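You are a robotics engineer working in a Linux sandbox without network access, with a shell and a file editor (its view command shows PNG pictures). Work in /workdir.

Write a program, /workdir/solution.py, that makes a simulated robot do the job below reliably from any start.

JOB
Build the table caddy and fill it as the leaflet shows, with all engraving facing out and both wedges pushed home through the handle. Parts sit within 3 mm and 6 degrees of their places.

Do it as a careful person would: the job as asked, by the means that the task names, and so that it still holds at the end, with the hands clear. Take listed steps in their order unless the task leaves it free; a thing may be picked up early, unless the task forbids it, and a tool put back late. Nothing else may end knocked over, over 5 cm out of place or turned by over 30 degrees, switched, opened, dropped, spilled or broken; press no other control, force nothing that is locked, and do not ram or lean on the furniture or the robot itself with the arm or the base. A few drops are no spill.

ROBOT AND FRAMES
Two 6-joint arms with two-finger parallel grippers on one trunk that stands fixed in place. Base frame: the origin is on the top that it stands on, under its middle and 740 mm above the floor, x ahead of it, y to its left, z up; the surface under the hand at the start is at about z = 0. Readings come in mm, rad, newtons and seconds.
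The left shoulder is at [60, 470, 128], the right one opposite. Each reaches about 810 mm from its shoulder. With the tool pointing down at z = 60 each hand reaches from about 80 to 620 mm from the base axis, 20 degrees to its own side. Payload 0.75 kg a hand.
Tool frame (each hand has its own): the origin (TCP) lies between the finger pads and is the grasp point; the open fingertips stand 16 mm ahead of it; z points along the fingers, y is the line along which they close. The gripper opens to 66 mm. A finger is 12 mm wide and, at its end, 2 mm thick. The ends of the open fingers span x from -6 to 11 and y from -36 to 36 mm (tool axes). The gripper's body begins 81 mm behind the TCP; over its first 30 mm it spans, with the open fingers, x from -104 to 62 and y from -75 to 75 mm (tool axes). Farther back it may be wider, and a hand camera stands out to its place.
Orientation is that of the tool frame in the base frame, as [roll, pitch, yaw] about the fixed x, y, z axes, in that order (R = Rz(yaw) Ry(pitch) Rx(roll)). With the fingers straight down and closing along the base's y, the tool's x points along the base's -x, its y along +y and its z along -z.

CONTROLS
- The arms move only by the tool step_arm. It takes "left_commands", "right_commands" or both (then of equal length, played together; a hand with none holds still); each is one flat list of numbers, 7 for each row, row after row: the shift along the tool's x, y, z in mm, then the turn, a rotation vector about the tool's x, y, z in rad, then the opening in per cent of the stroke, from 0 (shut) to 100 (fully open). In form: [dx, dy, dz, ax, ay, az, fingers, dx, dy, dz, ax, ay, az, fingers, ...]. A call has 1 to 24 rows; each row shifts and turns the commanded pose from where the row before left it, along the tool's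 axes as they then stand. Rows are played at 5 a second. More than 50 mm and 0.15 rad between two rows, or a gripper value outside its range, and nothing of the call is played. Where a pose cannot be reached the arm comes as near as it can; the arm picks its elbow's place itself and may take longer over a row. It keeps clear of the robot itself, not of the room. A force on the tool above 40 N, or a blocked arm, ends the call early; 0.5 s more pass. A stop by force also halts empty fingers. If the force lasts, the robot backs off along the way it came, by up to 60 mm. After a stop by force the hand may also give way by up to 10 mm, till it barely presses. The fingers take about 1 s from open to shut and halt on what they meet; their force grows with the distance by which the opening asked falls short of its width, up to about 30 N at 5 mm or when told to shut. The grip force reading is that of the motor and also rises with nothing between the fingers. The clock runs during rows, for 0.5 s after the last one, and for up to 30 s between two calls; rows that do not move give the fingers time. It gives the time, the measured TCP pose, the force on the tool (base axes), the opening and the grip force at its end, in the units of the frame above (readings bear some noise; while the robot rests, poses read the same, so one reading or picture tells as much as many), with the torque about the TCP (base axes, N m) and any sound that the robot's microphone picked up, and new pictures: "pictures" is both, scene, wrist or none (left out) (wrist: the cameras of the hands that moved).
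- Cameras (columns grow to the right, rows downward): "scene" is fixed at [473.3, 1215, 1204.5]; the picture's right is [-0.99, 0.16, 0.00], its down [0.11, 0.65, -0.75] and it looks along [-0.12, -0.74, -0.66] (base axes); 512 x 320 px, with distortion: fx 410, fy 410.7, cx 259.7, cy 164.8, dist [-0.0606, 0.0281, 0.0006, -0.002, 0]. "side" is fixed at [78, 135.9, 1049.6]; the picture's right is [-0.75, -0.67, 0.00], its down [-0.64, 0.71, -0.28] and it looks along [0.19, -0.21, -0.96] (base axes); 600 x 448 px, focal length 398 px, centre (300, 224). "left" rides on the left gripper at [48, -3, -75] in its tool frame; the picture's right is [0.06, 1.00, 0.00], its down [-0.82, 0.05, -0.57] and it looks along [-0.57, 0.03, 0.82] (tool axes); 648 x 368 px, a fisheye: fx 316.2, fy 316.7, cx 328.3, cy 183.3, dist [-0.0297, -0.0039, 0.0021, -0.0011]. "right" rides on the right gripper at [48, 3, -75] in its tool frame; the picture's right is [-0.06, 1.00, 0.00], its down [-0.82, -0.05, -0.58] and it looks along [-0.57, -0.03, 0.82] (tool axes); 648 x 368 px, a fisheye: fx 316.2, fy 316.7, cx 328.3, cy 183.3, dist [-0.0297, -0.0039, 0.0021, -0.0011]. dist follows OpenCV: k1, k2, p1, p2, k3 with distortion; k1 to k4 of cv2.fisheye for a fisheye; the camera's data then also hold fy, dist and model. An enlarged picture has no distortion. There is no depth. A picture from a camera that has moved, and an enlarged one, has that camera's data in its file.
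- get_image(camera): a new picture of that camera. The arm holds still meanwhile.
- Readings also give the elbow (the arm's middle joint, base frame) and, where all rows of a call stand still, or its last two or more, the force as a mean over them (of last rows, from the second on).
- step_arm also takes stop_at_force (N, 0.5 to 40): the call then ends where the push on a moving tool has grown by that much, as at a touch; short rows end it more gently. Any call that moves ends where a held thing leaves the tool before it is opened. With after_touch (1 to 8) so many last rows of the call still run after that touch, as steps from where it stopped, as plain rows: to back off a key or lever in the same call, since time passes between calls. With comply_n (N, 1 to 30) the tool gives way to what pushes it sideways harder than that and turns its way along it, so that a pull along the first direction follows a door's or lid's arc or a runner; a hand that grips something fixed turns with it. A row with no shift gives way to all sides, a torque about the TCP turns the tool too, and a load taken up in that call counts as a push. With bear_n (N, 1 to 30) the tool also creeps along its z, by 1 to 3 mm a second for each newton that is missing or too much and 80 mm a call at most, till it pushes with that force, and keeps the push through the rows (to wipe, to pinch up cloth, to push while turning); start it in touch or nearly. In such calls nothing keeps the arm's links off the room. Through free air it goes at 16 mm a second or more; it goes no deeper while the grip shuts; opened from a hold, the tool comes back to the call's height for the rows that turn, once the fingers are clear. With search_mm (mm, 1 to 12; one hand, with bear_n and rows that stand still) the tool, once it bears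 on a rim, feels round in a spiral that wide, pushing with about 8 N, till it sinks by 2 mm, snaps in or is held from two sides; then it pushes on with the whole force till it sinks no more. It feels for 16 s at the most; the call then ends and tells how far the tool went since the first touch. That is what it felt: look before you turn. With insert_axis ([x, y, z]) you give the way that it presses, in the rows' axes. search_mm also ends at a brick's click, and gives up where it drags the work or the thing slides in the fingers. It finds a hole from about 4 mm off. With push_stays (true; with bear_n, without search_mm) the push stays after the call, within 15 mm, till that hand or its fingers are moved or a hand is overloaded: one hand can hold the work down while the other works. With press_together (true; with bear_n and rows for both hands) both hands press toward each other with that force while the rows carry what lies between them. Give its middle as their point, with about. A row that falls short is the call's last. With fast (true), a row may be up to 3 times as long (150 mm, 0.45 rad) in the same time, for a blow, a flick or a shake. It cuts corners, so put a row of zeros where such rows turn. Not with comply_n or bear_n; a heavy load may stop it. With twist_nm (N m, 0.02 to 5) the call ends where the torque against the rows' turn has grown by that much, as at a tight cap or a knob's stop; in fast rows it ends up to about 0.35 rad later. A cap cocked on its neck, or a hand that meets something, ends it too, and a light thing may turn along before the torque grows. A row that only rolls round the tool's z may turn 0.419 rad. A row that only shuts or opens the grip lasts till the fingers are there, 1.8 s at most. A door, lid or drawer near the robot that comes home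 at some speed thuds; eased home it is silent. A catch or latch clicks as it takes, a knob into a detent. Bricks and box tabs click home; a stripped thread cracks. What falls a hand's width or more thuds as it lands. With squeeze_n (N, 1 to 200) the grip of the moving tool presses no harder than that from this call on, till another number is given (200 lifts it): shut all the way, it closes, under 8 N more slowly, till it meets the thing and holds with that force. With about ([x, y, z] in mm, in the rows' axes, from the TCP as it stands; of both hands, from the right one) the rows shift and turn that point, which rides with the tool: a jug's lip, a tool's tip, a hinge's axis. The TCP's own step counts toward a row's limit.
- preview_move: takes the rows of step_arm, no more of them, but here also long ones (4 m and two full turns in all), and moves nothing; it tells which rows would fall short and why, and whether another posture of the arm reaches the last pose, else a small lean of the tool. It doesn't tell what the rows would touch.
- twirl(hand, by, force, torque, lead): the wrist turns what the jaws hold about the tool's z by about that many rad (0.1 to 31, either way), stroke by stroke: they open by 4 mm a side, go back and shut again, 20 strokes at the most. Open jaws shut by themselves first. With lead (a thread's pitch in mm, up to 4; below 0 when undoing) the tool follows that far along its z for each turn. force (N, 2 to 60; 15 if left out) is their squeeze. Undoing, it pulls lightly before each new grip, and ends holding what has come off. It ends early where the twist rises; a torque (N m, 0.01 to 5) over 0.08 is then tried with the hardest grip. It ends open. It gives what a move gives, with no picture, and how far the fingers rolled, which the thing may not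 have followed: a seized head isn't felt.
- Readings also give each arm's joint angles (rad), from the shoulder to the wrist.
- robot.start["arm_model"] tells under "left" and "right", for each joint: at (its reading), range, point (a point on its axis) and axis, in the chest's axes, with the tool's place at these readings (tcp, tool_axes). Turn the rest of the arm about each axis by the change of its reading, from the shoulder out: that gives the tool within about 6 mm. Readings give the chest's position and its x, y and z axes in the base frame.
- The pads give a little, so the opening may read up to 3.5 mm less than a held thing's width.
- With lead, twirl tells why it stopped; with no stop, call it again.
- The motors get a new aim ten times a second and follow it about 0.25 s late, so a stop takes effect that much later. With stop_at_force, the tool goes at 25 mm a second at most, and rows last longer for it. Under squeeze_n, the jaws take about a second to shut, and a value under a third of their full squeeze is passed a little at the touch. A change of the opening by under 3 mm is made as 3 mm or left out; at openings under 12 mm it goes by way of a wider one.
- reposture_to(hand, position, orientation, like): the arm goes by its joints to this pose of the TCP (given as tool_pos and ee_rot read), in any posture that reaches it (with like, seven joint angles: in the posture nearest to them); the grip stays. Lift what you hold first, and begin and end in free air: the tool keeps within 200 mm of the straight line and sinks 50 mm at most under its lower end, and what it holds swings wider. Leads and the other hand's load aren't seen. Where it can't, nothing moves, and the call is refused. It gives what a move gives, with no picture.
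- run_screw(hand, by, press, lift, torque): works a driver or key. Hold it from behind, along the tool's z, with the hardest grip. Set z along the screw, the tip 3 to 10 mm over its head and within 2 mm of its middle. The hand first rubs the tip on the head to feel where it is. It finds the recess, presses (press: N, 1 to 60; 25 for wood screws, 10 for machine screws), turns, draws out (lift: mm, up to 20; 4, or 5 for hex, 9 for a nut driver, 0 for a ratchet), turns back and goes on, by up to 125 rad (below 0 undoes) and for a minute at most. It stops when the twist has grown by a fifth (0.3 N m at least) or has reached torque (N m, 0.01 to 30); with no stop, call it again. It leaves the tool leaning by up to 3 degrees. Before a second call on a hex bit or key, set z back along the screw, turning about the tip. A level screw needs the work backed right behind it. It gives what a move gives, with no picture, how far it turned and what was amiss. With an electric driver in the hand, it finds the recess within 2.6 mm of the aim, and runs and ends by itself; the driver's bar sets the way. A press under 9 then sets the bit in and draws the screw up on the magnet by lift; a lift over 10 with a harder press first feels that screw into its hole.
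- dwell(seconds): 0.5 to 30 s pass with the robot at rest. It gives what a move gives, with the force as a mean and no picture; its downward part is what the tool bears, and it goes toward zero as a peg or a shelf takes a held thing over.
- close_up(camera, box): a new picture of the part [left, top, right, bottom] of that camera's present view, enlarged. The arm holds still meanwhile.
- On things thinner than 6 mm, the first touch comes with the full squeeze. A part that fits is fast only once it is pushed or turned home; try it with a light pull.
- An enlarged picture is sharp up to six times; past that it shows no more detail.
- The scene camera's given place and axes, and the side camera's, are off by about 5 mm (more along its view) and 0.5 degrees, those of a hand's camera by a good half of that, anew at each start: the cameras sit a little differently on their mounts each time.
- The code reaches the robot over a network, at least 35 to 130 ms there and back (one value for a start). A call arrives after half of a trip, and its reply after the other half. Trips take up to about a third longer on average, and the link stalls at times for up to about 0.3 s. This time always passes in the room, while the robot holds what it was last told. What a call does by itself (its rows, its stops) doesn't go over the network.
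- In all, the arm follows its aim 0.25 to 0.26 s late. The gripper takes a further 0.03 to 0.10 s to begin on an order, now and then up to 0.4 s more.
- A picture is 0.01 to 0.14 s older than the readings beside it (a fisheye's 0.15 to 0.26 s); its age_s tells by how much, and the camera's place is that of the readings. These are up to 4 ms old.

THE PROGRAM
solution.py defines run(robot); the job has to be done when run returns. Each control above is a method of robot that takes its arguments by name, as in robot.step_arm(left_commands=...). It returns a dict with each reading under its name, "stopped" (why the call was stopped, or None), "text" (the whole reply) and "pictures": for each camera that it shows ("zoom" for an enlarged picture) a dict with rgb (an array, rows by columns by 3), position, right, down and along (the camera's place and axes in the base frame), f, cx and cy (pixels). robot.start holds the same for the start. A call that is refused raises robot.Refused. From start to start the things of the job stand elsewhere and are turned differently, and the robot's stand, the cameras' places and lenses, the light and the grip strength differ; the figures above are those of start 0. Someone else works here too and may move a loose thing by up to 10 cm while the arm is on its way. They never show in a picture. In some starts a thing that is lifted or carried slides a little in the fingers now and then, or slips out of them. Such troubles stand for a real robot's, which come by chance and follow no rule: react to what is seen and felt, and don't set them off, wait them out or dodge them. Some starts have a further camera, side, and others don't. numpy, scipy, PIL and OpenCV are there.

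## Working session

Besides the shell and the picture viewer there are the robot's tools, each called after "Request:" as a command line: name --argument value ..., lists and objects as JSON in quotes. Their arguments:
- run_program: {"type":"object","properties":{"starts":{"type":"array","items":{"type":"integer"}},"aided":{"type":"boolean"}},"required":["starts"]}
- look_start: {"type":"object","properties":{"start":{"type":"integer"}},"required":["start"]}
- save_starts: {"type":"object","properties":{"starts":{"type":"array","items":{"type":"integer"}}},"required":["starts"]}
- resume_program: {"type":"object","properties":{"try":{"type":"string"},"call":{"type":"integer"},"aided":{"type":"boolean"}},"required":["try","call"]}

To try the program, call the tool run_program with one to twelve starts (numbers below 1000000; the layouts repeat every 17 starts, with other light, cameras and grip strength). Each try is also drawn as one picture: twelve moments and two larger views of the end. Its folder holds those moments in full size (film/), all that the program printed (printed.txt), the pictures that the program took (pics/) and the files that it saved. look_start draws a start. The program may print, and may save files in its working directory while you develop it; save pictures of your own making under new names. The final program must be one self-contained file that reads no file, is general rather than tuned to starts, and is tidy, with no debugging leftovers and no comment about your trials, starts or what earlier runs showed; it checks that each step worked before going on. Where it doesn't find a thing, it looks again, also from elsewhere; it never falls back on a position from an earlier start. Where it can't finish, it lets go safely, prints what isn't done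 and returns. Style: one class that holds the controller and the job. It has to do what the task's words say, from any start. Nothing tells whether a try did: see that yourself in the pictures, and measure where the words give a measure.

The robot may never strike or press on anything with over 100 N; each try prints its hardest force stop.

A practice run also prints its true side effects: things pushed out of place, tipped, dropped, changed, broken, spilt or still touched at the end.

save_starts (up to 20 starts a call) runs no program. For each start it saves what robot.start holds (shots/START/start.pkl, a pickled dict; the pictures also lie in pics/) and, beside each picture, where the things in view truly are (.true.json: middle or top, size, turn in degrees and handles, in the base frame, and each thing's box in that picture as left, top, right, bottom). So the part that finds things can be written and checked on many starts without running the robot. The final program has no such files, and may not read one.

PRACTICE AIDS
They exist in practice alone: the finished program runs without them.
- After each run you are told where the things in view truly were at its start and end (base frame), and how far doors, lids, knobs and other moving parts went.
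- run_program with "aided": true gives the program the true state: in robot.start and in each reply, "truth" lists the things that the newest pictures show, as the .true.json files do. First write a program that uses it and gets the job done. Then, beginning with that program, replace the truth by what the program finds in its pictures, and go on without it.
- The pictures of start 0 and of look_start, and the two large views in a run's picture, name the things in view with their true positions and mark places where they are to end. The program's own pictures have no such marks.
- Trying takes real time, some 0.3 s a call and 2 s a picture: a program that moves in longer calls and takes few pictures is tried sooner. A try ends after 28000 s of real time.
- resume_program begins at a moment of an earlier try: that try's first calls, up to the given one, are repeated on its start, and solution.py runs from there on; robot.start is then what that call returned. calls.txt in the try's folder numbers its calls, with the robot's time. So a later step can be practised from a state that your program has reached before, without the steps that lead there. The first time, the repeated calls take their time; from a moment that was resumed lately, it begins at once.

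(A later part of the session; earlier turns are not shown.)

```bash
cd /workdir && cat src/g_finding.py
```

```text
    # ------------------------------------------------------------ finding

    def visit(self, points, tilt, distance, swing=0.0, roll=0.0, ignore=(), hand=None):
        """Brings a camera to view some points from its shoulder's side, or swung from there. Gives its hand."""
        middle = points.mean(0)
        hand = hand or HANDS[int(middle[1] < 60)]
        self.park(OTHER[hand])
        outward, ahead = ((p - SHOULDER[hand]) * [1, 1, 0] for p in (middle, PARKED[hand][:3, 3]))
        far, short = np.linalg.norm(outward), distance * np.sin(tilt * DEG)
        needed = np.arccos(np.clip((far ** 2 + short ** 2 - 230 ** 2) / (2 * far * short), -1, 1)) / DEG
        bearing = heading(outward) + swing + np.copysign(needed, np.cross(ahead, outward)[2]) * (swing == 0)
        return hand if self.watch(hand, points, bearing, tilt, distance, roll, ignore) else None

    def scan(self, place, hand=None, swing=0.0):
        """Takes a picture of the table around a place, to search in."""
        hand = self.visit(np.array([[*place, 0.0]]), 20 + abs(swing) / 3, 350, swing, ignore=list(self.things), hand=hand)
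        if hand:
            view, own = self.snap(hand), self.arm(hand)
            shown = self.visible_edges(view, self.match(view, ["base", "deck", *IN_RACK], True), self.state)
            known = np.vstack([np.zeros(3), *(apply(self.where(name), edges[0]) for name, edges in shown.items())])
            arms = gather(own[:2] + own[3:] + self.arm(OTHER[hand])).planes
            self.scans.append(make_scan(view, self.where(hand + " camera"), arms, known))

    def scan_more(self, last):
        """Scans where a thing was last, from a new side, or else where the table has been seen least."""
        if last is not None:
            place = last[:2] + self.random.normal(size=2) * 6 * len(self.scans)
            return self.scan(place, HANDS[self.random.integers(2)], self.random.uniform(-50, 50))
        seen = np.vstack([np.zeros(3), *(scan.ends[scan.free] for scan in self.scans)])
        counts, xs, ys = np.histogram2d(seen[:, 0], seen[:, 1], (range(110, 660, 60), range(-640, 330, 60)))
        x, y = np.unravel_index(np.argmin((counts + 1) * self.random.uniform(1, 3, counts.shape)), counts.shape)
        self.scan((xs[x] + 30, ys[y] + 30))

    def by_outline(self, name, shape):
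        """A way to score poses of a plate by the edges in the last scans."""
        screens = gather(self.scene([name])).planes
        sights = [(scan, edge_distances(scan.sectors), free_depths(scan, screens)) for scan in self.scans[-8:]]

        def score(R, middles, step):
            gains = sum(outline_gains(shape, R, middles, *sight, 2 + step) for sight in sights) / len(sights)
            return 2 * gains.min(1) + gains.max(1)

        return score

    def by_colour(self, name, unlike=()):
        """A way to score poses of a thing by its colour. It isn't seen against known things, but for unlike ones."""
        shape, own = SHAPES[name], [name, *self.carried(name)]
        screens, masks = (gather(self.scene(ignore)).planes for ignore in (own, [*own, *unlike]))
        sights = [[(scan, evidence(scan, colour, masks), free_depths(scan, screens)) for scan in self.scans]
                  for colour in [COLOURS.get(name, WOOD)] + [COLOURS["salt"]] * (name == "pepper")]

        def score(R, middles, _):
            origins = middles - R @ shape.middle
            body = likeness(shape, R, origins, sights[0])
            if name == "pepper":  # Its bright cap tells it from shadows.
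                return body * (0.35 + likeness(SHAKER_CAP, R, origins, sights[1]))
            return body

        return score

    def refine(self, shape, score, R, middles, freedom, wrong=()):
        """Improves on guesses at a thing's turn and middle, but for wrong places. Gives the best score and pose."""
        for step in (12, 9, 7, 5, 4, 3, 2, 1.5, 1, 0.5):
            scores = score(R, middles, step)
            for place in wrong:
                scores[np.linalg.norm(middles - place, axis=1) < (15 if shape.flat else 30)] = -1
            best = np.argsort(-scores)[:int(20 * step)]
            moves = self.random.normal(size=(20 * len(best), 6)) * step * freedom
            moves *= self.random.uniform(size=(len(moves), 1)) * (np.arange(len(moves)) >= len(best))[:, None]
            R = np.tile(R[best], (20, 1, 1)) @ Rotation.from_rotvec(moves[:, 3:]).as_matrix()
            middles = np.tile(middles[best], (20, 1)) + moves[:, :3]
        return scores.max(), pose(R[0], middles[0]) @ shift(*-shape.middle)

    def search_fallen(self, name, last, wrong):
        """Searches for a thing around its last pose, however it may lie, lean or be caught upright."""
        shape, count, noise, uniform = SHAPES[name], 21000, self.random.standard_t, self.random.uniform
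        if shape.flat:
            score, headings = self.by_outline(name, shape), heading(last[:3, 0]) + 20 * noise(1.5, count)
            tilts = np.clip(uniform(-40, 220, count), 0, 180)
        else:
            score, headings = self.by_colour(name, ["racks", "base", "deck", *IN_RACK]), uniform(0, 360, count)
            tilts = np.clip(uniform(-30, 150, count), 0, 90)
        angles = np.c_[headings, tilts + 3 * noise(3, count), 3 * noise(1, count)]
        R, origin = Rotation.from_euler("ZXZ", angles, True).as_matrix(), apply(last, shape.middle) * [1, 1, 0]
        moves, caught = np.clip(45 * noise(4, (count, 3)), -240, 240), slice(count // 3)
        R[caught] = last[:3, :3] @ Rotation.from_rotvec(noise(2, (count // 3, 3)) * [0.05, 0.04, 0.12]).as_matrix()
        moves[caught] = moves[caught] * [0.4, 0.25, 0.25] @ last[:3, :3].T
        middles, planes = origin + moves * [1, 1, 0], gather(TABLE + self.scene([name])).planes
        probes = np.vstack([shape.points[::4], shape.covered]) - shape.middle
        middles[:, 2] = shape.thick / 2 * np.abs(R[:, 2, 2]) + rest_heights(
            planes, probes @ R.transpose(0, 2, 1) + middles[:, None])
        middles[caught, 2] -= np.maximum(uniform(-60, 60, count // 3), 0)

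        def plausible(R, middles, step):
            scores = score(R, middles, step)
            if shape.flat:
                scores += 0.2 - np.linalg.norm(middles - origin, axis=1) / 1500
                ranks = np.argsort(-scores)
                scores[ranks[500:]] = -1
                for k in ranks[:500]:
                    depth = -distances(planes, middles[k] + probes[::2] @ R[k].T).min()
                    scores[k] -= max(depth - 3 - step / 2, 0) / 6
            return scores

        best, T = self.refine(shape, plausible, R, middles, spread(1, 1, 0.7, 1.2, 0.6, 0.6), wrong)
        return best, T @ FLIP[0] if name == "deck" and T[2, 2] < 0 else T

    def search(self, name, wrong):
        """Searches for a thing that rests on the table, but for wrong places. Gives the best score and pose."""
        shape, screens = SHAPES[name], gather(self.scene([name, *self.carried(name)])).planes
        swing, count = np.pi if name in HANDLING else 0.4, 20000 if name in CONDIMENTS else 6000
        score, results = self.by_colour(name), []
        for stance in stances(name):
            places = self.random.uniform((20, -720, -swing), (700, 420, swing), (count, 3))
            for step in (20, 12, 8, 5, 3, 2, 1):
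                R = Rotation.from_rotvec(places[:, 2:] * Z).as_matrix()
                scores = score(R @ stance[:3, :3], R @ apply(stance, shape.middle) + places * [1, 1, 0], step)
                if shape.profile:
                    scores *= (distances(screens, places * [1, 1, 0] + 22 * Z) > 2) * (0.75 + stance[2, 2] / 4)
                for place in wrong:
                    scores[np.linalg.norm(places[:, :2] - place[:2], axis=1) < 30] = 0
                elite = places[np.argsort(-scores)[:5 * step]]
                places = np.vstack([elite, np.repeat(elite, 30, 0)])
                places[len(elite):] += self.random.normal(size=(30 * len(elite), 3)) * step * [1, 1, 0.01]
            results.append((scores.max(), shift(*elite[0, :2]) @ turn("z", elite[0, 2] / DEG) @ stance))
        return max(results, key=lambda result: result[0])

    def suppose(self, name, T):
        """Takes a thing to rest at about the pose that a search gave."""
        self.put(name, T, np.zeros(6))
        doubt = spread(8, 8, 4, 6, 6, 5) if name in self.unsteady else spread(8, 8, 0.3, 0.1, 0.1, 3)
        self.loosen(name, doubt * (0.4 if name in IN_RACK else 1), shift(*apply(T, SHAPES[name].middle)))

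    def forget(self, name, last=np.eye(4)):
        """Takes a thing out of the scene until it is found. It is kept far below its last pose."""
        self.put(name, pose(last[:3, :3], (*last[:2, 3], -5000)), np.zeros(6))

    def study(self, name, swing, hand=None):
        """A close picture of a thing: from above if it lies, and from aslant if it stands."""
        names, lying = [name, *self.carried(name)], SHAPES[name].flat == (abs(self.where(name)[2, 2]) > 0.5)
        points = self.outline(*names)
        hand = self.visit(points, 18 if lying else 42, 285, swing, ignore=names, hand=hand)
        return hand and self.snap(hand, np.vstack([points + step for step in corners(-15, 15, -15, 15, 0, 0)]))

    def orient(self, view, name):
        """Turns a loose thing's model half round once the pictures favour that. Gives the share that this one shows."""
        thing, kept, shares = self.things[name], (self.state.copy(), self.cov.copy()), []
        for turned_round in (False, True):
            if turned_round:
                self.suppose(name, half_turned(thing.shape, self.where(name)))
            fit = self.fit(view, [name, *self.carried(name)], True)
            shares.append(fit.found / max(sum(fit.count.values()), len(self.outline(name)) / 4, 75))
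        thing.lead += shares[0] - shares[1]
        if thing.lead > 0:
            self.things[name], (self.state, self.cov) = thing, kept
        return max(shares)

    def confirm(self, name, T, hand=None):
        """Looks closely at where a search has a thing. Tells whether it is there, either way round."""
        self.suppose(name, half_turned(BASE, T) if name == "base" and T[0, 0] > 0 else T)
        view = self.study(name, 0, hand)
        return bool(view and self.orient(view, name) > 0.6 and self.match(view, [name, *self.carried(name)], True))

    def confirm_fallen(self, name, T):
        """Looks from three sides at where a search has a thing that may lie anyhow."""
        self.suppose(name, T)
        return (SHAPES[name].flat or self.confirm(name, T)) and sum(self.check(name, s) for s in (35, 0, -35)) > 1

    def find(self, name, confirm, last=None):
        """Searches for a thing and makes sure of it. As long as it isn't found, more of the table is scanned."""
        shape, fallen = SHAPES[name], last is not None and name in self.unsteady
        wrong, self.doubted = self.doubted, []
        for _ in range(12):
            results = [self.search_fallen(name, last, wrong)] if fallen else []
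            if not (fallen and shape.flat):
                results = [(0.7 * score, T) for score, T in results] + [self.search(name, wrong)]
            score, T = max(results, key=lambda result: result[0])
            if score > 0.1:
                if confirm(name, T):
                    return
                wrong = wrong[-4:] + [apply(T, shape.middle)]
            self.forget(name, T if last is None else last)
            for near in (last is not None, fallen and shape.flat):
                self.scan_more(apply(last, shape.middle) if near else None)
        raise RuntimeError(f"the {name} isn't found")

    def face(self, view, name):
        """Turns a plate's model round if the side in view shows that the engraving is on the other."""
        half, bottom, top = ENGRAVED[name]
        T = inv(self.where(view.hand + " camera")) @ self.where(name)
        front = inv(T)[2, 3] > 0
        grid = np.stack(np.meshgrid(np.arange(-half, half, 0.5), np.arange(bottom, top, 0.5),
                                    THICK * (front - 0.5)), -1)[:, :, 0]
        patch = sample(view.rgb, project(view, apply(T, grid))).mean(2).astype(np.uint8)
        ink = np.mean(patch < 0.8 * cv2.dilate(cv2.medianBlur(patch, 5), np.ones((13, 13))))
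        if (ink > 0.17) != front and abs(unit(T[:3, 3]) @ T[:3, 2]) > 0.3:
            self.things[name].pose = self.things[name].pose @ screw(self.state[self.slots[name]]) @ FLIP[0]
            self.reserve(name, spread(0.5, 0.5, 0.5, 1, 0.3, 0.3))
        return ink

    def check(self, name, swing):
        """Looks again at a thing where it should be, and tells whether it is there."""
        self.unsettle(name)
        names, view = {name, *self.carried(name)}, self.study(name, swing, HANDLING[name].hand)
        view = view or self.study(name, swing, OTHER[HANDLING[name].hand])
        if view and name in self.unsteady and self.things[name].parent is None:
            self.orient(view, name)
        shares = self.match(view, self.near(name), True) if view else {}
        if sum(shares.get(part, 0) > 0.68 for part in names) <= len(self.missing & names):
            return False
        if name in ENGRAVED:
            self.face(view, name)
        return True

    def locate(self, name):
        """Makes sure where a thing is: where it was last, or else wherever a new search finds it."""
        last = self.where(name)
        if last[2, 3] < -100 or not any(self.check(name, swing) for swing in ((30, 55) if name in IN_RACK else (0, 40))):
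            self.scans, self.unsteady = [], self.unsteady | {name} - {"base"}
            self.forget(name, last)
            for hand, swing in itertools.product(HANDS, (-35, 35)):
                self.scan(apply(last, SHAPES[name].middle)[:2], hand, swing)
            self.find(name, self.confirm if name == "base" else self.confirm_fallen, last)

    def confirm_racks(self, name, T):
        """Looks for the plates in the main rack."""
        self.suppose(name, T)
        for part, slot in IN_RACK.items():
            self.put(part, slot, spread(1.5, 0.3, 0.6, 1.5, 0.3, 0.2), name)
        plates, seen = list(IN_RACK)[:5], set()
        for swing in (-25, 30):
            if self.visit(self.outline(*plates), 35, 330, swing, ignore=[name, *plates], hand="left"):
                seen.update(self.look("left", plates, self.outline(*plates), True))
        return len(seen) > 3

    def confirm_leaflet(self, name, T):
        """Settles the leaflet's place by the edges of its front."""
        front = T @ ON_LEAFLET
        middles = front[:3, 3] + self.random.normal(size=(1000, 3)) * [10, 50, 0]
        _, front = self.refine(SHEET, self.by_outline(name, SHEET), np.tile(front[:3, :3], (1000, 1, 1)), middles,
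                               spread(1, 1, 0, 0, 0.3, 0.1))
        T = front @ inv(ON_LEAFLET)
        self.put(name, shift(*T[:2, 3]) @ turn("z", heading(T[:3, 0])), np.zeros(6))
        return True

    def calibrate(self, hand):
        """Looks at the base from several sides, which shows how the arm's joints differ from their readings."""
        self.scans, seen = [], 0
        for tilt, distance, swing, roll in [(15, 300, 0, 0), (25, 280, 0, 70), (25, 280, 0, -70), (48, 320, 20, 0)]:
            if "base" in self.things:
                points = self.outline("base")
                seen += bool(self.visit(points, tilt, distance, swing, roll, ["base"], hand)
                             and self.look(hand, ["base"], points, True))
            if not seen:
                for place in SCANS["base"]:
                    self.scan(place, hand)
                self.find("base", lambda name, T: self.confirm(name, T, hand))
                seen = 1

    def survey(self):
        """Finds everything on the table, while the hands keep out of what hasn't been seen."""
        for hand in HANDS:
            self.park(hand)
        for hand in HANDS[::-1]:
            self.calibrate(hand)
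        self.scans = []
        for place in SCANS["left"]:
            self.scan(place, "left")
        self.find("racks", self.confirm_racks)
        self.put("walls", np.eye(4), np.zeros(6), "racks")
        del self.unexplored["side"]
        for place in SCANS["right"]:
            self.scan(place, "right")
        self.find("leaflet", self.confirm_leaflet)
        del self.unexplored["back"]
        for name in ("deck", *CONDIMENTS[::-1]):
            self.find(name, self.confirm)
        del self.unexplored["table"]
```

```bash
cd /workdir && cat src/b2_models.py
```

```text
def turned(*profile):
    """A round thing standing on its origin, from (radius, bottom, top) sections. It is searched for from its x."""
    height = profile[-1][2]
    radius, levels = profile[0][0], np.linspace(0.1, 0.85, 4) * profile[0][2]
    solids = [column(*section) for section in profile]
    return Record(flat=False, profile=profile, radius=radius, middle=np.array([0, 0, height / 2]), solids=solids,
                  points=np.vstack([s.points for s in solids]), thick=0.0,
                  covered=np.vstack([lattice([0], [-0.6 * radius, 0.6 * radius], levels), [(0.7 * radius, 0, 4)] * 2]),
                  beside=np.vstack([lattice([0], [-radius - 8, radius + 8], levels), (radius + 2, 0, -7)]))


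def round_edges(shape, eye):
    """The outline of a round thing as the eye sees it, in the form of plate_edges."""
    bearing, away = np.arctan2(eye[1], eye[0]), np.hypot(eye[0], eye[1])
    edges = []
    for (radius, bottom, top), kind in zip(shape.profile, (BODY, CAP)):
        half = np.arccos(min(radius / away, 1))
        for angle in (bearing - half, bearing + half) if half > 0.5 else ():
            out = np.array([np.cos(angle), np.sin(angle), 0])
            edges += [(*radius * out + z * Z, *Z, *out, kind) for z in np.arange(bottom + 4, top - 2, 2.5)]
        rim, z, end = (radius - 0.6, bottom + 0.7, -Z) if kind == BODY else (radius - 0.1, top - 1, Z)
        for angle in np.arange(47) * 2 * np.pi / 47:
            out = np.array([np.cos(angle), np.sin(angle), 0])
            if (eye - z * Z) @ end > 0 or eye @ out > max(radius + 4, away / 2.2):
                edges.append((*rim * out + z * Z, *np.cross(Z, out), *out + end, kind))
    edges = np.reshape(edges, (-1, 10))
    return edges[:, :3], edges[:, 3:6], edges[:, 6:9], edges[:, 9].astype(int)


def fixture(solids, covered=(), beside=()):
    """A thing to keep off. It is found by the points that it covers, and those just beside it."""
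    return Record(flat=False, profile=None, solids=solids, middle=np.zeros(3), covered=np.array(covered),
                  beside=np.array(beside))


BOTTLE = turned((21, 0, 102), (18, 104, 121.5), (6, 121.5, 146))
SHAKER = turned((17, 0, 72), (16, 72, 85), (11, 85, 88))
SHAKER_CAP = Record(profile=SHAKER.profile, covered=lattice([-6, 6], [-8, 0, 8], [86]),
                    beside=lattice([0], [-6, 6], [25, 45]))
DISPENSER = turned((12.6, 0, 72), (13.3, 72, 86.5))
SHAPES = {
    "base": BASE, "handle": HANDLE, "first end wall": END_WALL, "second end wall": END_WALL,
    "far long wall": LONG_WALL, "near long wall": LONG_WALL, "deck": DECK,
    "first wedge": WEDGE, "second wedge": WEDGE, "plaque": PLAQUE,
    "salt": SHAKER, "pepper": SHAKER, "toothpicks": DISPENSER, "ketchup": BOTTLE, "mustard": BOTTLE,
    "racks": fixture([block(-128, 128, -85, 85, -20, 8),
                      *(block(x - 12, x + 12, -85, 85, 0, 24) for x in range(-110, 111, 55)),
                      block(70, 120, -370, -160, -20, 8), block(83, 107, -370, -160, 0, 24),
                      block(-92, 22, -576, -564, 0, 19), block(-92, 22, -506, -494, 0, 19)],
                     [*lattice([-118, -83, 0, 83, 118], [-68, -60, 60, 68], [8]),
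                      *lattice([82, 108], [-360, -310, -240, -170], [8])],
                     [*lattice([-83, -28, 28, 83], [-90, 90], [0]), *lattice([-142], [-50, 0, 50], [0]),
                      *lattice([60], [-360, -310, -240, -170], [0]), *lattice([95], [-382, -148], [0])]),
    "walls": fixture([block(380, 900, -1500, 900, 0, 900, step=4000),
                      block(-900, 900, -1500, -875, 0, 900, step=4000)]),
    "leaflet": fixture([solid([*corners(-98, 98, -211, 211, 0, 0), *corners(0, 0, -211, 211, 268, 268)])],
                       [*lattice([-94], np.linspace(-202, 202, 9), [10]), *lattice([-80], [-202, 202], [50])],
                       [*lattice([-106], np.linspace(-202, 202, 9), [0]), *lattice([-94, -80], [-222, 222], [0])]),
}
MAST = [column(50, 0, 80),
        solid([*corners(-50, 28, -30, 30, 80, 80), *corners(-260, -140, -30, 30, 800, 800)], 20)]
TABLE = [(np.eye(4), [block(-2000, 2000, -2000, 2000, -100, 0, step=4000)])]
STAND = [(np.eye(4), MAST)] + [(shift(*SHOULDER[hand][:2]), [column(100, 0, 40)]) for hand in HANDS]
UNEXPLORED = {"table": block(-2000, 2000, -2000, 2000, -900, 150, step=4000),
              "back": block(480, 2000, -350, 350, 0, 900, step=4000),
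              "side": block(-2000, 2000, -2000, -570, 0, 900, step=4000)}
CONDIMENTS = ("salt", "pepper", "toothpicks", "ketchup", "mustard")
TINTS = {"salt": (0.5, 0, 0.5), "pepper": (-0.4, -0.4, -0.2), "toothpicks": (-1.2, 2, -0.8), "ketchup": (1, -1, 0),
         "mustard": (0, 1, -1)}

# Bounds on log(red / green), log(green / blue) and log(green), each less the table's.
WOOD = ((0.03, 0.33, -9), (0.6, 0.95, 9))
COLOURS = {"salt": ((0.07, 0.06, -0.6), (0.32, 0.38, 9)), "pepper": ((-0.1, -0.1, -9), (0.35, 0.45, -0.85)),
           "toothpicks": ((-9, 0.2, -9), (-0.22, 9, 9)), "ketchup": ((0.75, -9, -9), (9, 9, 9)),
           "mustard": ((0.08, 0.95, -9), (0.7, 9, 9)), "leaflet": ((0.07, 0.06, 0), (0.3, 0.35, 9))}
WEDGES = ("second wedge", "first wedge")
ORDER = ("handle", "first end wall", "second end wall", "near long wall", "far long wall", "deck", *WEDGES,
         *CONDIMENTS, "plaque")

# Where each part stands in the racks, and where the leaflet has it on the base.
IN_RACK = {name: shift(x, y, z) @ turn("z", -90) @ UPRIGHT for name, (x, y, z) in {
    "handle": (110, 0, 16), "first end wall": (-110, 0, 16), "second end wall": (-55, 0, 16),
    "far long wall": (0, 0, 16), "near long wall": (55, 0, 16),
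    "first wedge": (95, -345, 8), "second wedge": (95, -280, 8), "plaque": (95, -195, 8)}.items()}
SPARE_SLOT = shift(55, 20, 8) @ turn("z", -90) @ UPRIGHT
TOP = shift(z=BASE_THICK / 2)
ON_BASE = {
    "base": np.eye(4),
    "handle": TOP @ UPRIGHT,
    "first end wall": TOP @ shift(x=-96) @ turn("z", 90) @ UPRIGHT,
    "second end wall": TOP @ shift(x=96) @ turn("z", 90) @ UPRIGHT,
    "far long wall": TOP @ shift(y=56) @ turn("z", 180) @ UPRIGHT,
    "near long wall": TOP @ shift(y=-56) @ UPRIGHT,
    "deck": TOP @ shift(z=WALL + THICK / 2),
    "first wedge": TOP @ shift(-24, -THICK / 2, WALL + THICK) @ turn("z", 90) @ UPRIGHT,
    "second wedge": TOP @ shift(24, -THICK / 2, WALL + THICK) @ turn("z", 90) @ UPRIGHT,
    "salt": TOP @ shift(-66, -28), "pepper": TOP @ shift(66, -28), "toothpicks": TOP @ shift(0, 37),
    "ketchup": TOP @ shift(-66, 28.5), "mustard": TOP @ shift(66, 28.5),
    "plaque": TOP @ shift(y=-47) @ UPRIGHT,
}
SITE = shift(226, 8, BASE_TOP - BASE_THICK / 2) @ turn("z", 180)
WORK_SPACE = block(-160, 160, -110, 110, -5, 200)
ENGRAVED = {"far long wall": (45, 15, 38), "near long wall": (45, 15, 38), "plaque": (18, 45, 100)}


def half_turned(shape, T):
    """A pose half a turn round: a plate's in its own plane, and anything else's about the vertical."""
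    pivot, axis = (shape.covered.mean(0), T[:3, 2]) if shape.flat else (shape.middle, Z)
    return shift(*apply(T, pivot)) @ pose(rot(np.pi * axis) @ T[:3, :3]) @ shift(*-pivot)


def stances(name):
    """The ways that a thing may rest on the table."""
    shape = SHAPES[name]
    if shape.profile:
        return [np.eye(4), shift(z=shape.radius) @ turn("y", 90) @ shift(*-shape.middle)]
    return [shift(z={"base": SITE[2, 3], "deck": 22}.get(name, 0))]


# ---------------------------------------------------------------- how the things are handled

def grasps(choices, clear, width=THICK, room=18, squeeze=200, press=0.0, brush=0.0):
    """Grasps, from pairs of a cost and a tool pose in the thing's frame.

    The fingers open by `room` more than the width, and are off the thing `clear` further back. Before they shut
    they go `press` deeper, or else as far as what the thing lies on. They may `brush` what is near by so much.
    """
    return [Record(cost=cost, pose=T @ shift(-PAD), held=T @ shift(-PAD), clear=clear, width=width,
                   opening=min(width + room, STROKE), squeeze=squeeze, press=press, brush=brush) for cost, T in choices]


def askew(grasp, angles):
    """A grasp that comes in turned about the fingertips. The thing turns into line as they shut."""
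    tips = shift(PAD, 0, TIP - 6)
    return Record(**dict(vars(grasp), pose=grasp.held @ tips @ pose(rot(angles)) @ inv(tips),
                         cost=grasp.cost + 1 + 6 * np.linalg.norm(angles)))


def bolder(grasp):
    """A grasp in which the fingers may nudge what is near."""
    return Record(**dict(vars(grasp), brush=grasp.brush + 4, cost=grasp.cost + 12))


def face_pinches(places, y, tilts, clear, cost=0.0, brush=0.0):
    """Grasps of a plate's faces with the fingertips at x, y. They come from its top, or tilted from there."""
    return grasps([(cost + abs(tilt - tilts[0]) / 10,
                    shift(x, y) @ turn("z", tilt) @ UPRIGHT @ turn("z", roll) @ shift(z=-TIP))
                   for x in places for tilt in tilts for roll in (0, 180)], clear, brush=brush)


def rim_pinches(shape):
    """Grasps of a plate's faces from all round it."""
    depth, found = min((shape.high - shape.low).min() / 3.6, 16), []
    for point, normal in zip(shape.points[1::5], shape.normals[1::5]):
        tip = point - depth * normal
        if inside(shape, tip[:2]) > 3.5 and ((shape.points - point) @ normal).max() < 9:
            found += face_pinches(tip[:1], tip[1], heading(normal) - np.array([90, 60, 120]), depth + 14,
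                                  np.linalg.norm(tip - shape.middle) / 60, 1.5)
    return found


def edge_pinches(places, width, bearing=0, flips=(0, 180), leans=(0, 15, -15, 30, -30, 45, -45)):
    """Grasps of two opposite edges of a lying plate. They close along its y, turned by the bearing."""
    return grasps([(abs(lean) / 10 + abs(x) / 60, shift(x, y) @ turn("z", bearing + roll) @ turn("x", flip)
                    @ shift(z=0.3 + abs(lean) / 10) @ turn("y", lean) @ DOWN @ shift(z=-TIP))
                   for x, y in places for flip in flips for lean in leans for roll in (0, 180)],
                  8, width, 12, press=4.5, brush=2.5)


def presses(shape, T, random):
    """Some ways to press the fingertips on a thing that lies or leans at T."""
    choices = []
    for spin, lean in zip(random.uniform(0, 360, 300), random.normal(0, 25, 300)):
        if shape.flat:
            spot = random.choice(shape.covered)
            top = shift(*spot) @ turn("x", 180 * (T[2, 2] < 0)) @ turn("z", spin) @ shift(z=THICK / 2)
            cost = np.linalg.norm(spot - shape.covered.mean(0)) / 6 - min(inside(shape, spot[:2]), 7)
        else:
            top = (shift(*0.8 * shape.middle) @ turn("z", heading(T[2, :3])) @ turn("y", 90)
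                   @ turn("z", 180 * (spin > 180)) @ shift(z=0.87 * shape.radius))
            cost = 0
        choices.append((cost + abs(lean) / 15, top @ turn("y", lean) @ DOWN @ shift(z=-TIP)))
    return grasps(sorted(choices, key=lambda choice: choice[0]), 8, (4 if shape.flat else shape.radius) - 10, 10)


def apart(first, second):
    """The room between two grippers that hold one thing, while either of them comes or goes."""
    return min(distances(empty_gripper(first.opening).planes, apply(
        shift(z=a) @ inv(first.held) @ second.held @ shift(z=-b), empty_gripper(second.opening).points)).min()
        for a, b in ((0, 0), (0, 30), (30, 0)))


def passable(choices, others):
    """The grasps that leave room for a second hand in one of some other grasps."""
    places = np.reshape([other.held[:3, 3] for other in others], (-1, 3))
    return [grasp for grasp in choices if any(apart(grasp, others[k]) > 6 for k in np.argsort(
        -np.linalg.norm(places - grasp.held[:3, 3], axis=1))[:20])]


def gate(level, corner=(0, 0), edge=0.0, tilt=0.0, inset=0.0, play=0.6, sides=(1, -1, 1, -1)):
    """An opening that a part meets at a level short of its place, with an edge of some length.

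    The part is tilted for a corner to lead. That corner is set in by `inset`, dipped by `depth`, and slid to
    the opening's end, which lies at most `play` beyond. It is deeper than `drop` once all the edge is in.
    The sides tell which corner leads in each attempt, with 0 for neither.
    """
    slope = edge * np.sin(tilt * DEG)
    return Record(level=level, corner=np.array([*corner, 0.0]), tilt=tilt, inset=inset, play=play, sides=sides,
                  depth=np.clip(0.8 * slope, 0.3, 4), drop=max(slope + 0.6, 2.2))


def handling(hand, host, choices, feet, gates, views, twins=(), back=Y, aside=(0, 0, 0), rescues=()):
    """How a part is handled: in one of some grasps, or first in one of the rescues if it has fallen.

    The host is the part that guides it in, and `back` is its own axis along which it would come out. The views
    are bearings and tilts to watch it from, and the twins are the turns that leave it looking the same. It has
    room to swerve towards `aside`, in its own frame, on its way in.
    """
    return Record(hand=hand, host=host, grasps=choices, feet=np.array(feet, float), gates=gates, views=views,
                  twins=[np.eye(4), *twins], back=back, aside=np.array(aside), rescues=rescues)


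def condiment_handling(shape, height):
    spins = [turn("z", angle) for angle in range(0, 360, 20)]
    choices = [(abs(tilt) / 10, shift(z=height) @ spin @ turn("y", tilt) @ DOWN)
               for tilt in (0, 8, -8, 16, -16, 30, -30, 45, -45, 60, -60) for spin in spins]
    sides = [(abs(lean) / 10 + abs(rise) / 10, shift(z=0.42 * height + rise) @ spin @ turn("y", lean + tilt) @ DOWN
              @ shift(z=7 - TIP)) for rise in (0, 14, -14, 28, -26) for lean in (0, 25, -25, 45, -45)
             for tilt in (90, -90) for spin in spins]
    return handling("right", "deck", grasps(choices, 34, 2 * shape.radius, 24, 15), [(0, 0, 0)],
                    [gate(WALL + THICK)], [(-140, 50), (-50, 50)], spins[1:], Z,
                    rescues=grasps(sides, shape.radius + 12, 2 * shape.radius, 12, 15, brush=2.5))


def end_wall_handling(views, aside):
    return handling("left", "base", face_pinches([-20, 20], 30, LEANS, 30), both(44, -8),
                    [gate(8, (44, -8), 18, 6.5, 1.8)], views, FLIP, aside=aside,
                    rescues=rim_pinches(END_WALL) + edge_pinches([(x, 25) for x in (-53, -18, 0, 18, 53)], WALL))


def long_wall_handling(views):
    gates = [gate(WALL, (92.45, 0), 185, 3.5, 3, 1.5), gate(8, (67, -8), 24, 2, 0.7, sides=(0, 0, 1, 0, -1))]
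    return handling("left", "base", face_pinches([0], 38, LEANS, 16), both(67, -8), gates, views, aside=-Z,
                    rescues=rim_pinches(LONG_WALL) + edge_pinches([(x, 25) for x in (-80, -34, -17, 0, 17, 34, 80)], WALL))


def both(x, y, z=0):
    return np.array([(-x, y, z), (x, y, z)])


LEANS = (0, 10, -10, 20, -20, 30, -30, 40, -40)
FLIP = [turn("y", 180)]
BASE_GRASPS = grasps([(0, shift(x, y) @ turn("z", roll) @ DOWN @ shift(z=-TIP))
                      for x in (-55, 55) for y in (-63.2, 63.2) for roll in (0, 180)], 9, 7, 5.5)
HANDLING = {name: how for names, how in [
    (["base"], handling("left", None, BASE_GRASPS, both(0, 0), [], [])),
    (["handle"], handling(
        "left", "base", face_pinches([0], 105, LEANS, 24), both(67, -8), [gate(8, (67, -8), 24, 6.5, 1.8)],
        [(60, 55), (145, 55)], FLIP, rescues=rim_pinches(HANDLE) + edge_pinches([(-80, 25), (80, 25)], WALL)
        + edge_pinches([(0, 116.2)], 17.7))),
    (["first end wall"], end_wall_handling([(150, 55), (120, 50)], -Z)),
    (["second end wall"], end_wall_handling([(120, 50), (60, 55)], Z)),
    (["far long wall"], long_wall_handling([(60, 55), (145, 55)])),
    (["near long wall"], long_wall_handling([(100, 25), (150, 35)])),
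    (["deck"], handling(
        "right", "handle", edge_pinches([(0, 58.2)], 15.5, 0, [0], [0]), both(40, 0, -THICK / 2),
        [gate(125 - WALL)], [(-120, 55), (-35, 55)], back=Z, rescues=rim_pinches(DECK)
        + edge_pinches([(0, 58.2), (-66, 58.3), (66, 58.3)], 15.4) + edge_pinches(both(66, -56)[:, :2], 19.8))),
    (WEDGES, handling(
        "left", "handle", face_pinches([-7], 23, (45, 50, 40, 55), 18), [(20, 0, 0), (0, 13, 0)], [gate(20)],
        [(175, 45), (150, 35)], back=-X, aside=Y, rescues=face_pinches([11], 6, (-90, -120, -150), 22)
        + rim_pinches(WEDGE) + edge_pinches([(13, 6)], 12) + edge_pinches([(-8, 20), (-8, 26)], 16, 90))),
    (["plaque"], handling(
        "left", "deck", face_pinches([0], 88, LEANS, 28), both(27.5, 0),
        [gate(WALL + THICK, (27.5, 0), 55, 4, 1.8, 1.0)], [(120, 35), (165, 45)],
        rescues=rim_pinches(PLAQUE) + edge_pinches([(0, y) for y in range(8, 105, 16)], 55, 90))),
    (["salt", "pepper"], condiment_handling(SHAKER, 82)),
    (["toothpicks"], condiment_handling(DISPENSER, 82)),
    (["ketchup", "mustard"], condiment_handling(BOTTLE, 93)),
] for name in names}


def spread(*values):
    """Three lengths in mm and three angles in degrees."""
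    return np.array(values) * [1, 1, 1, DEG, DEG, DEG]


PLAY = spread(0.5, 0.5, 0.5, 0.12, 0.12, 0.12)
SIGHT = spread(0.06, 0.06, 0.8, 0.25, 0.25, 0.04)
TRUST = np.array([1.0, 0.7, 0.3, 0.5, 0.4])
LEVERS = np.array([550, 550, 400, 220, 220, 110])
RUN_UP = np.array([1.0, -1.8, -1.5, -1.4, 1.4, 1.6]) * DEG
PARKED = {hand: shift(330, 380 * side, 300) @ turn("z", -20 * side) @ DOWN for hand, side in zip(HANDS, (1, -1))}
SCANS = {"base": [(215, -100), (220, 0)], "left": [(330, 245), (430, 120), (330, 20)],
         "right": [(200, -120), (400, -100), (520, -230), (570, -400), (420, -520), (220, -520), (250, -410),
                   (330, -300)]}
MARGIN, ARM_MARGIN = 20.0, 10.0
```

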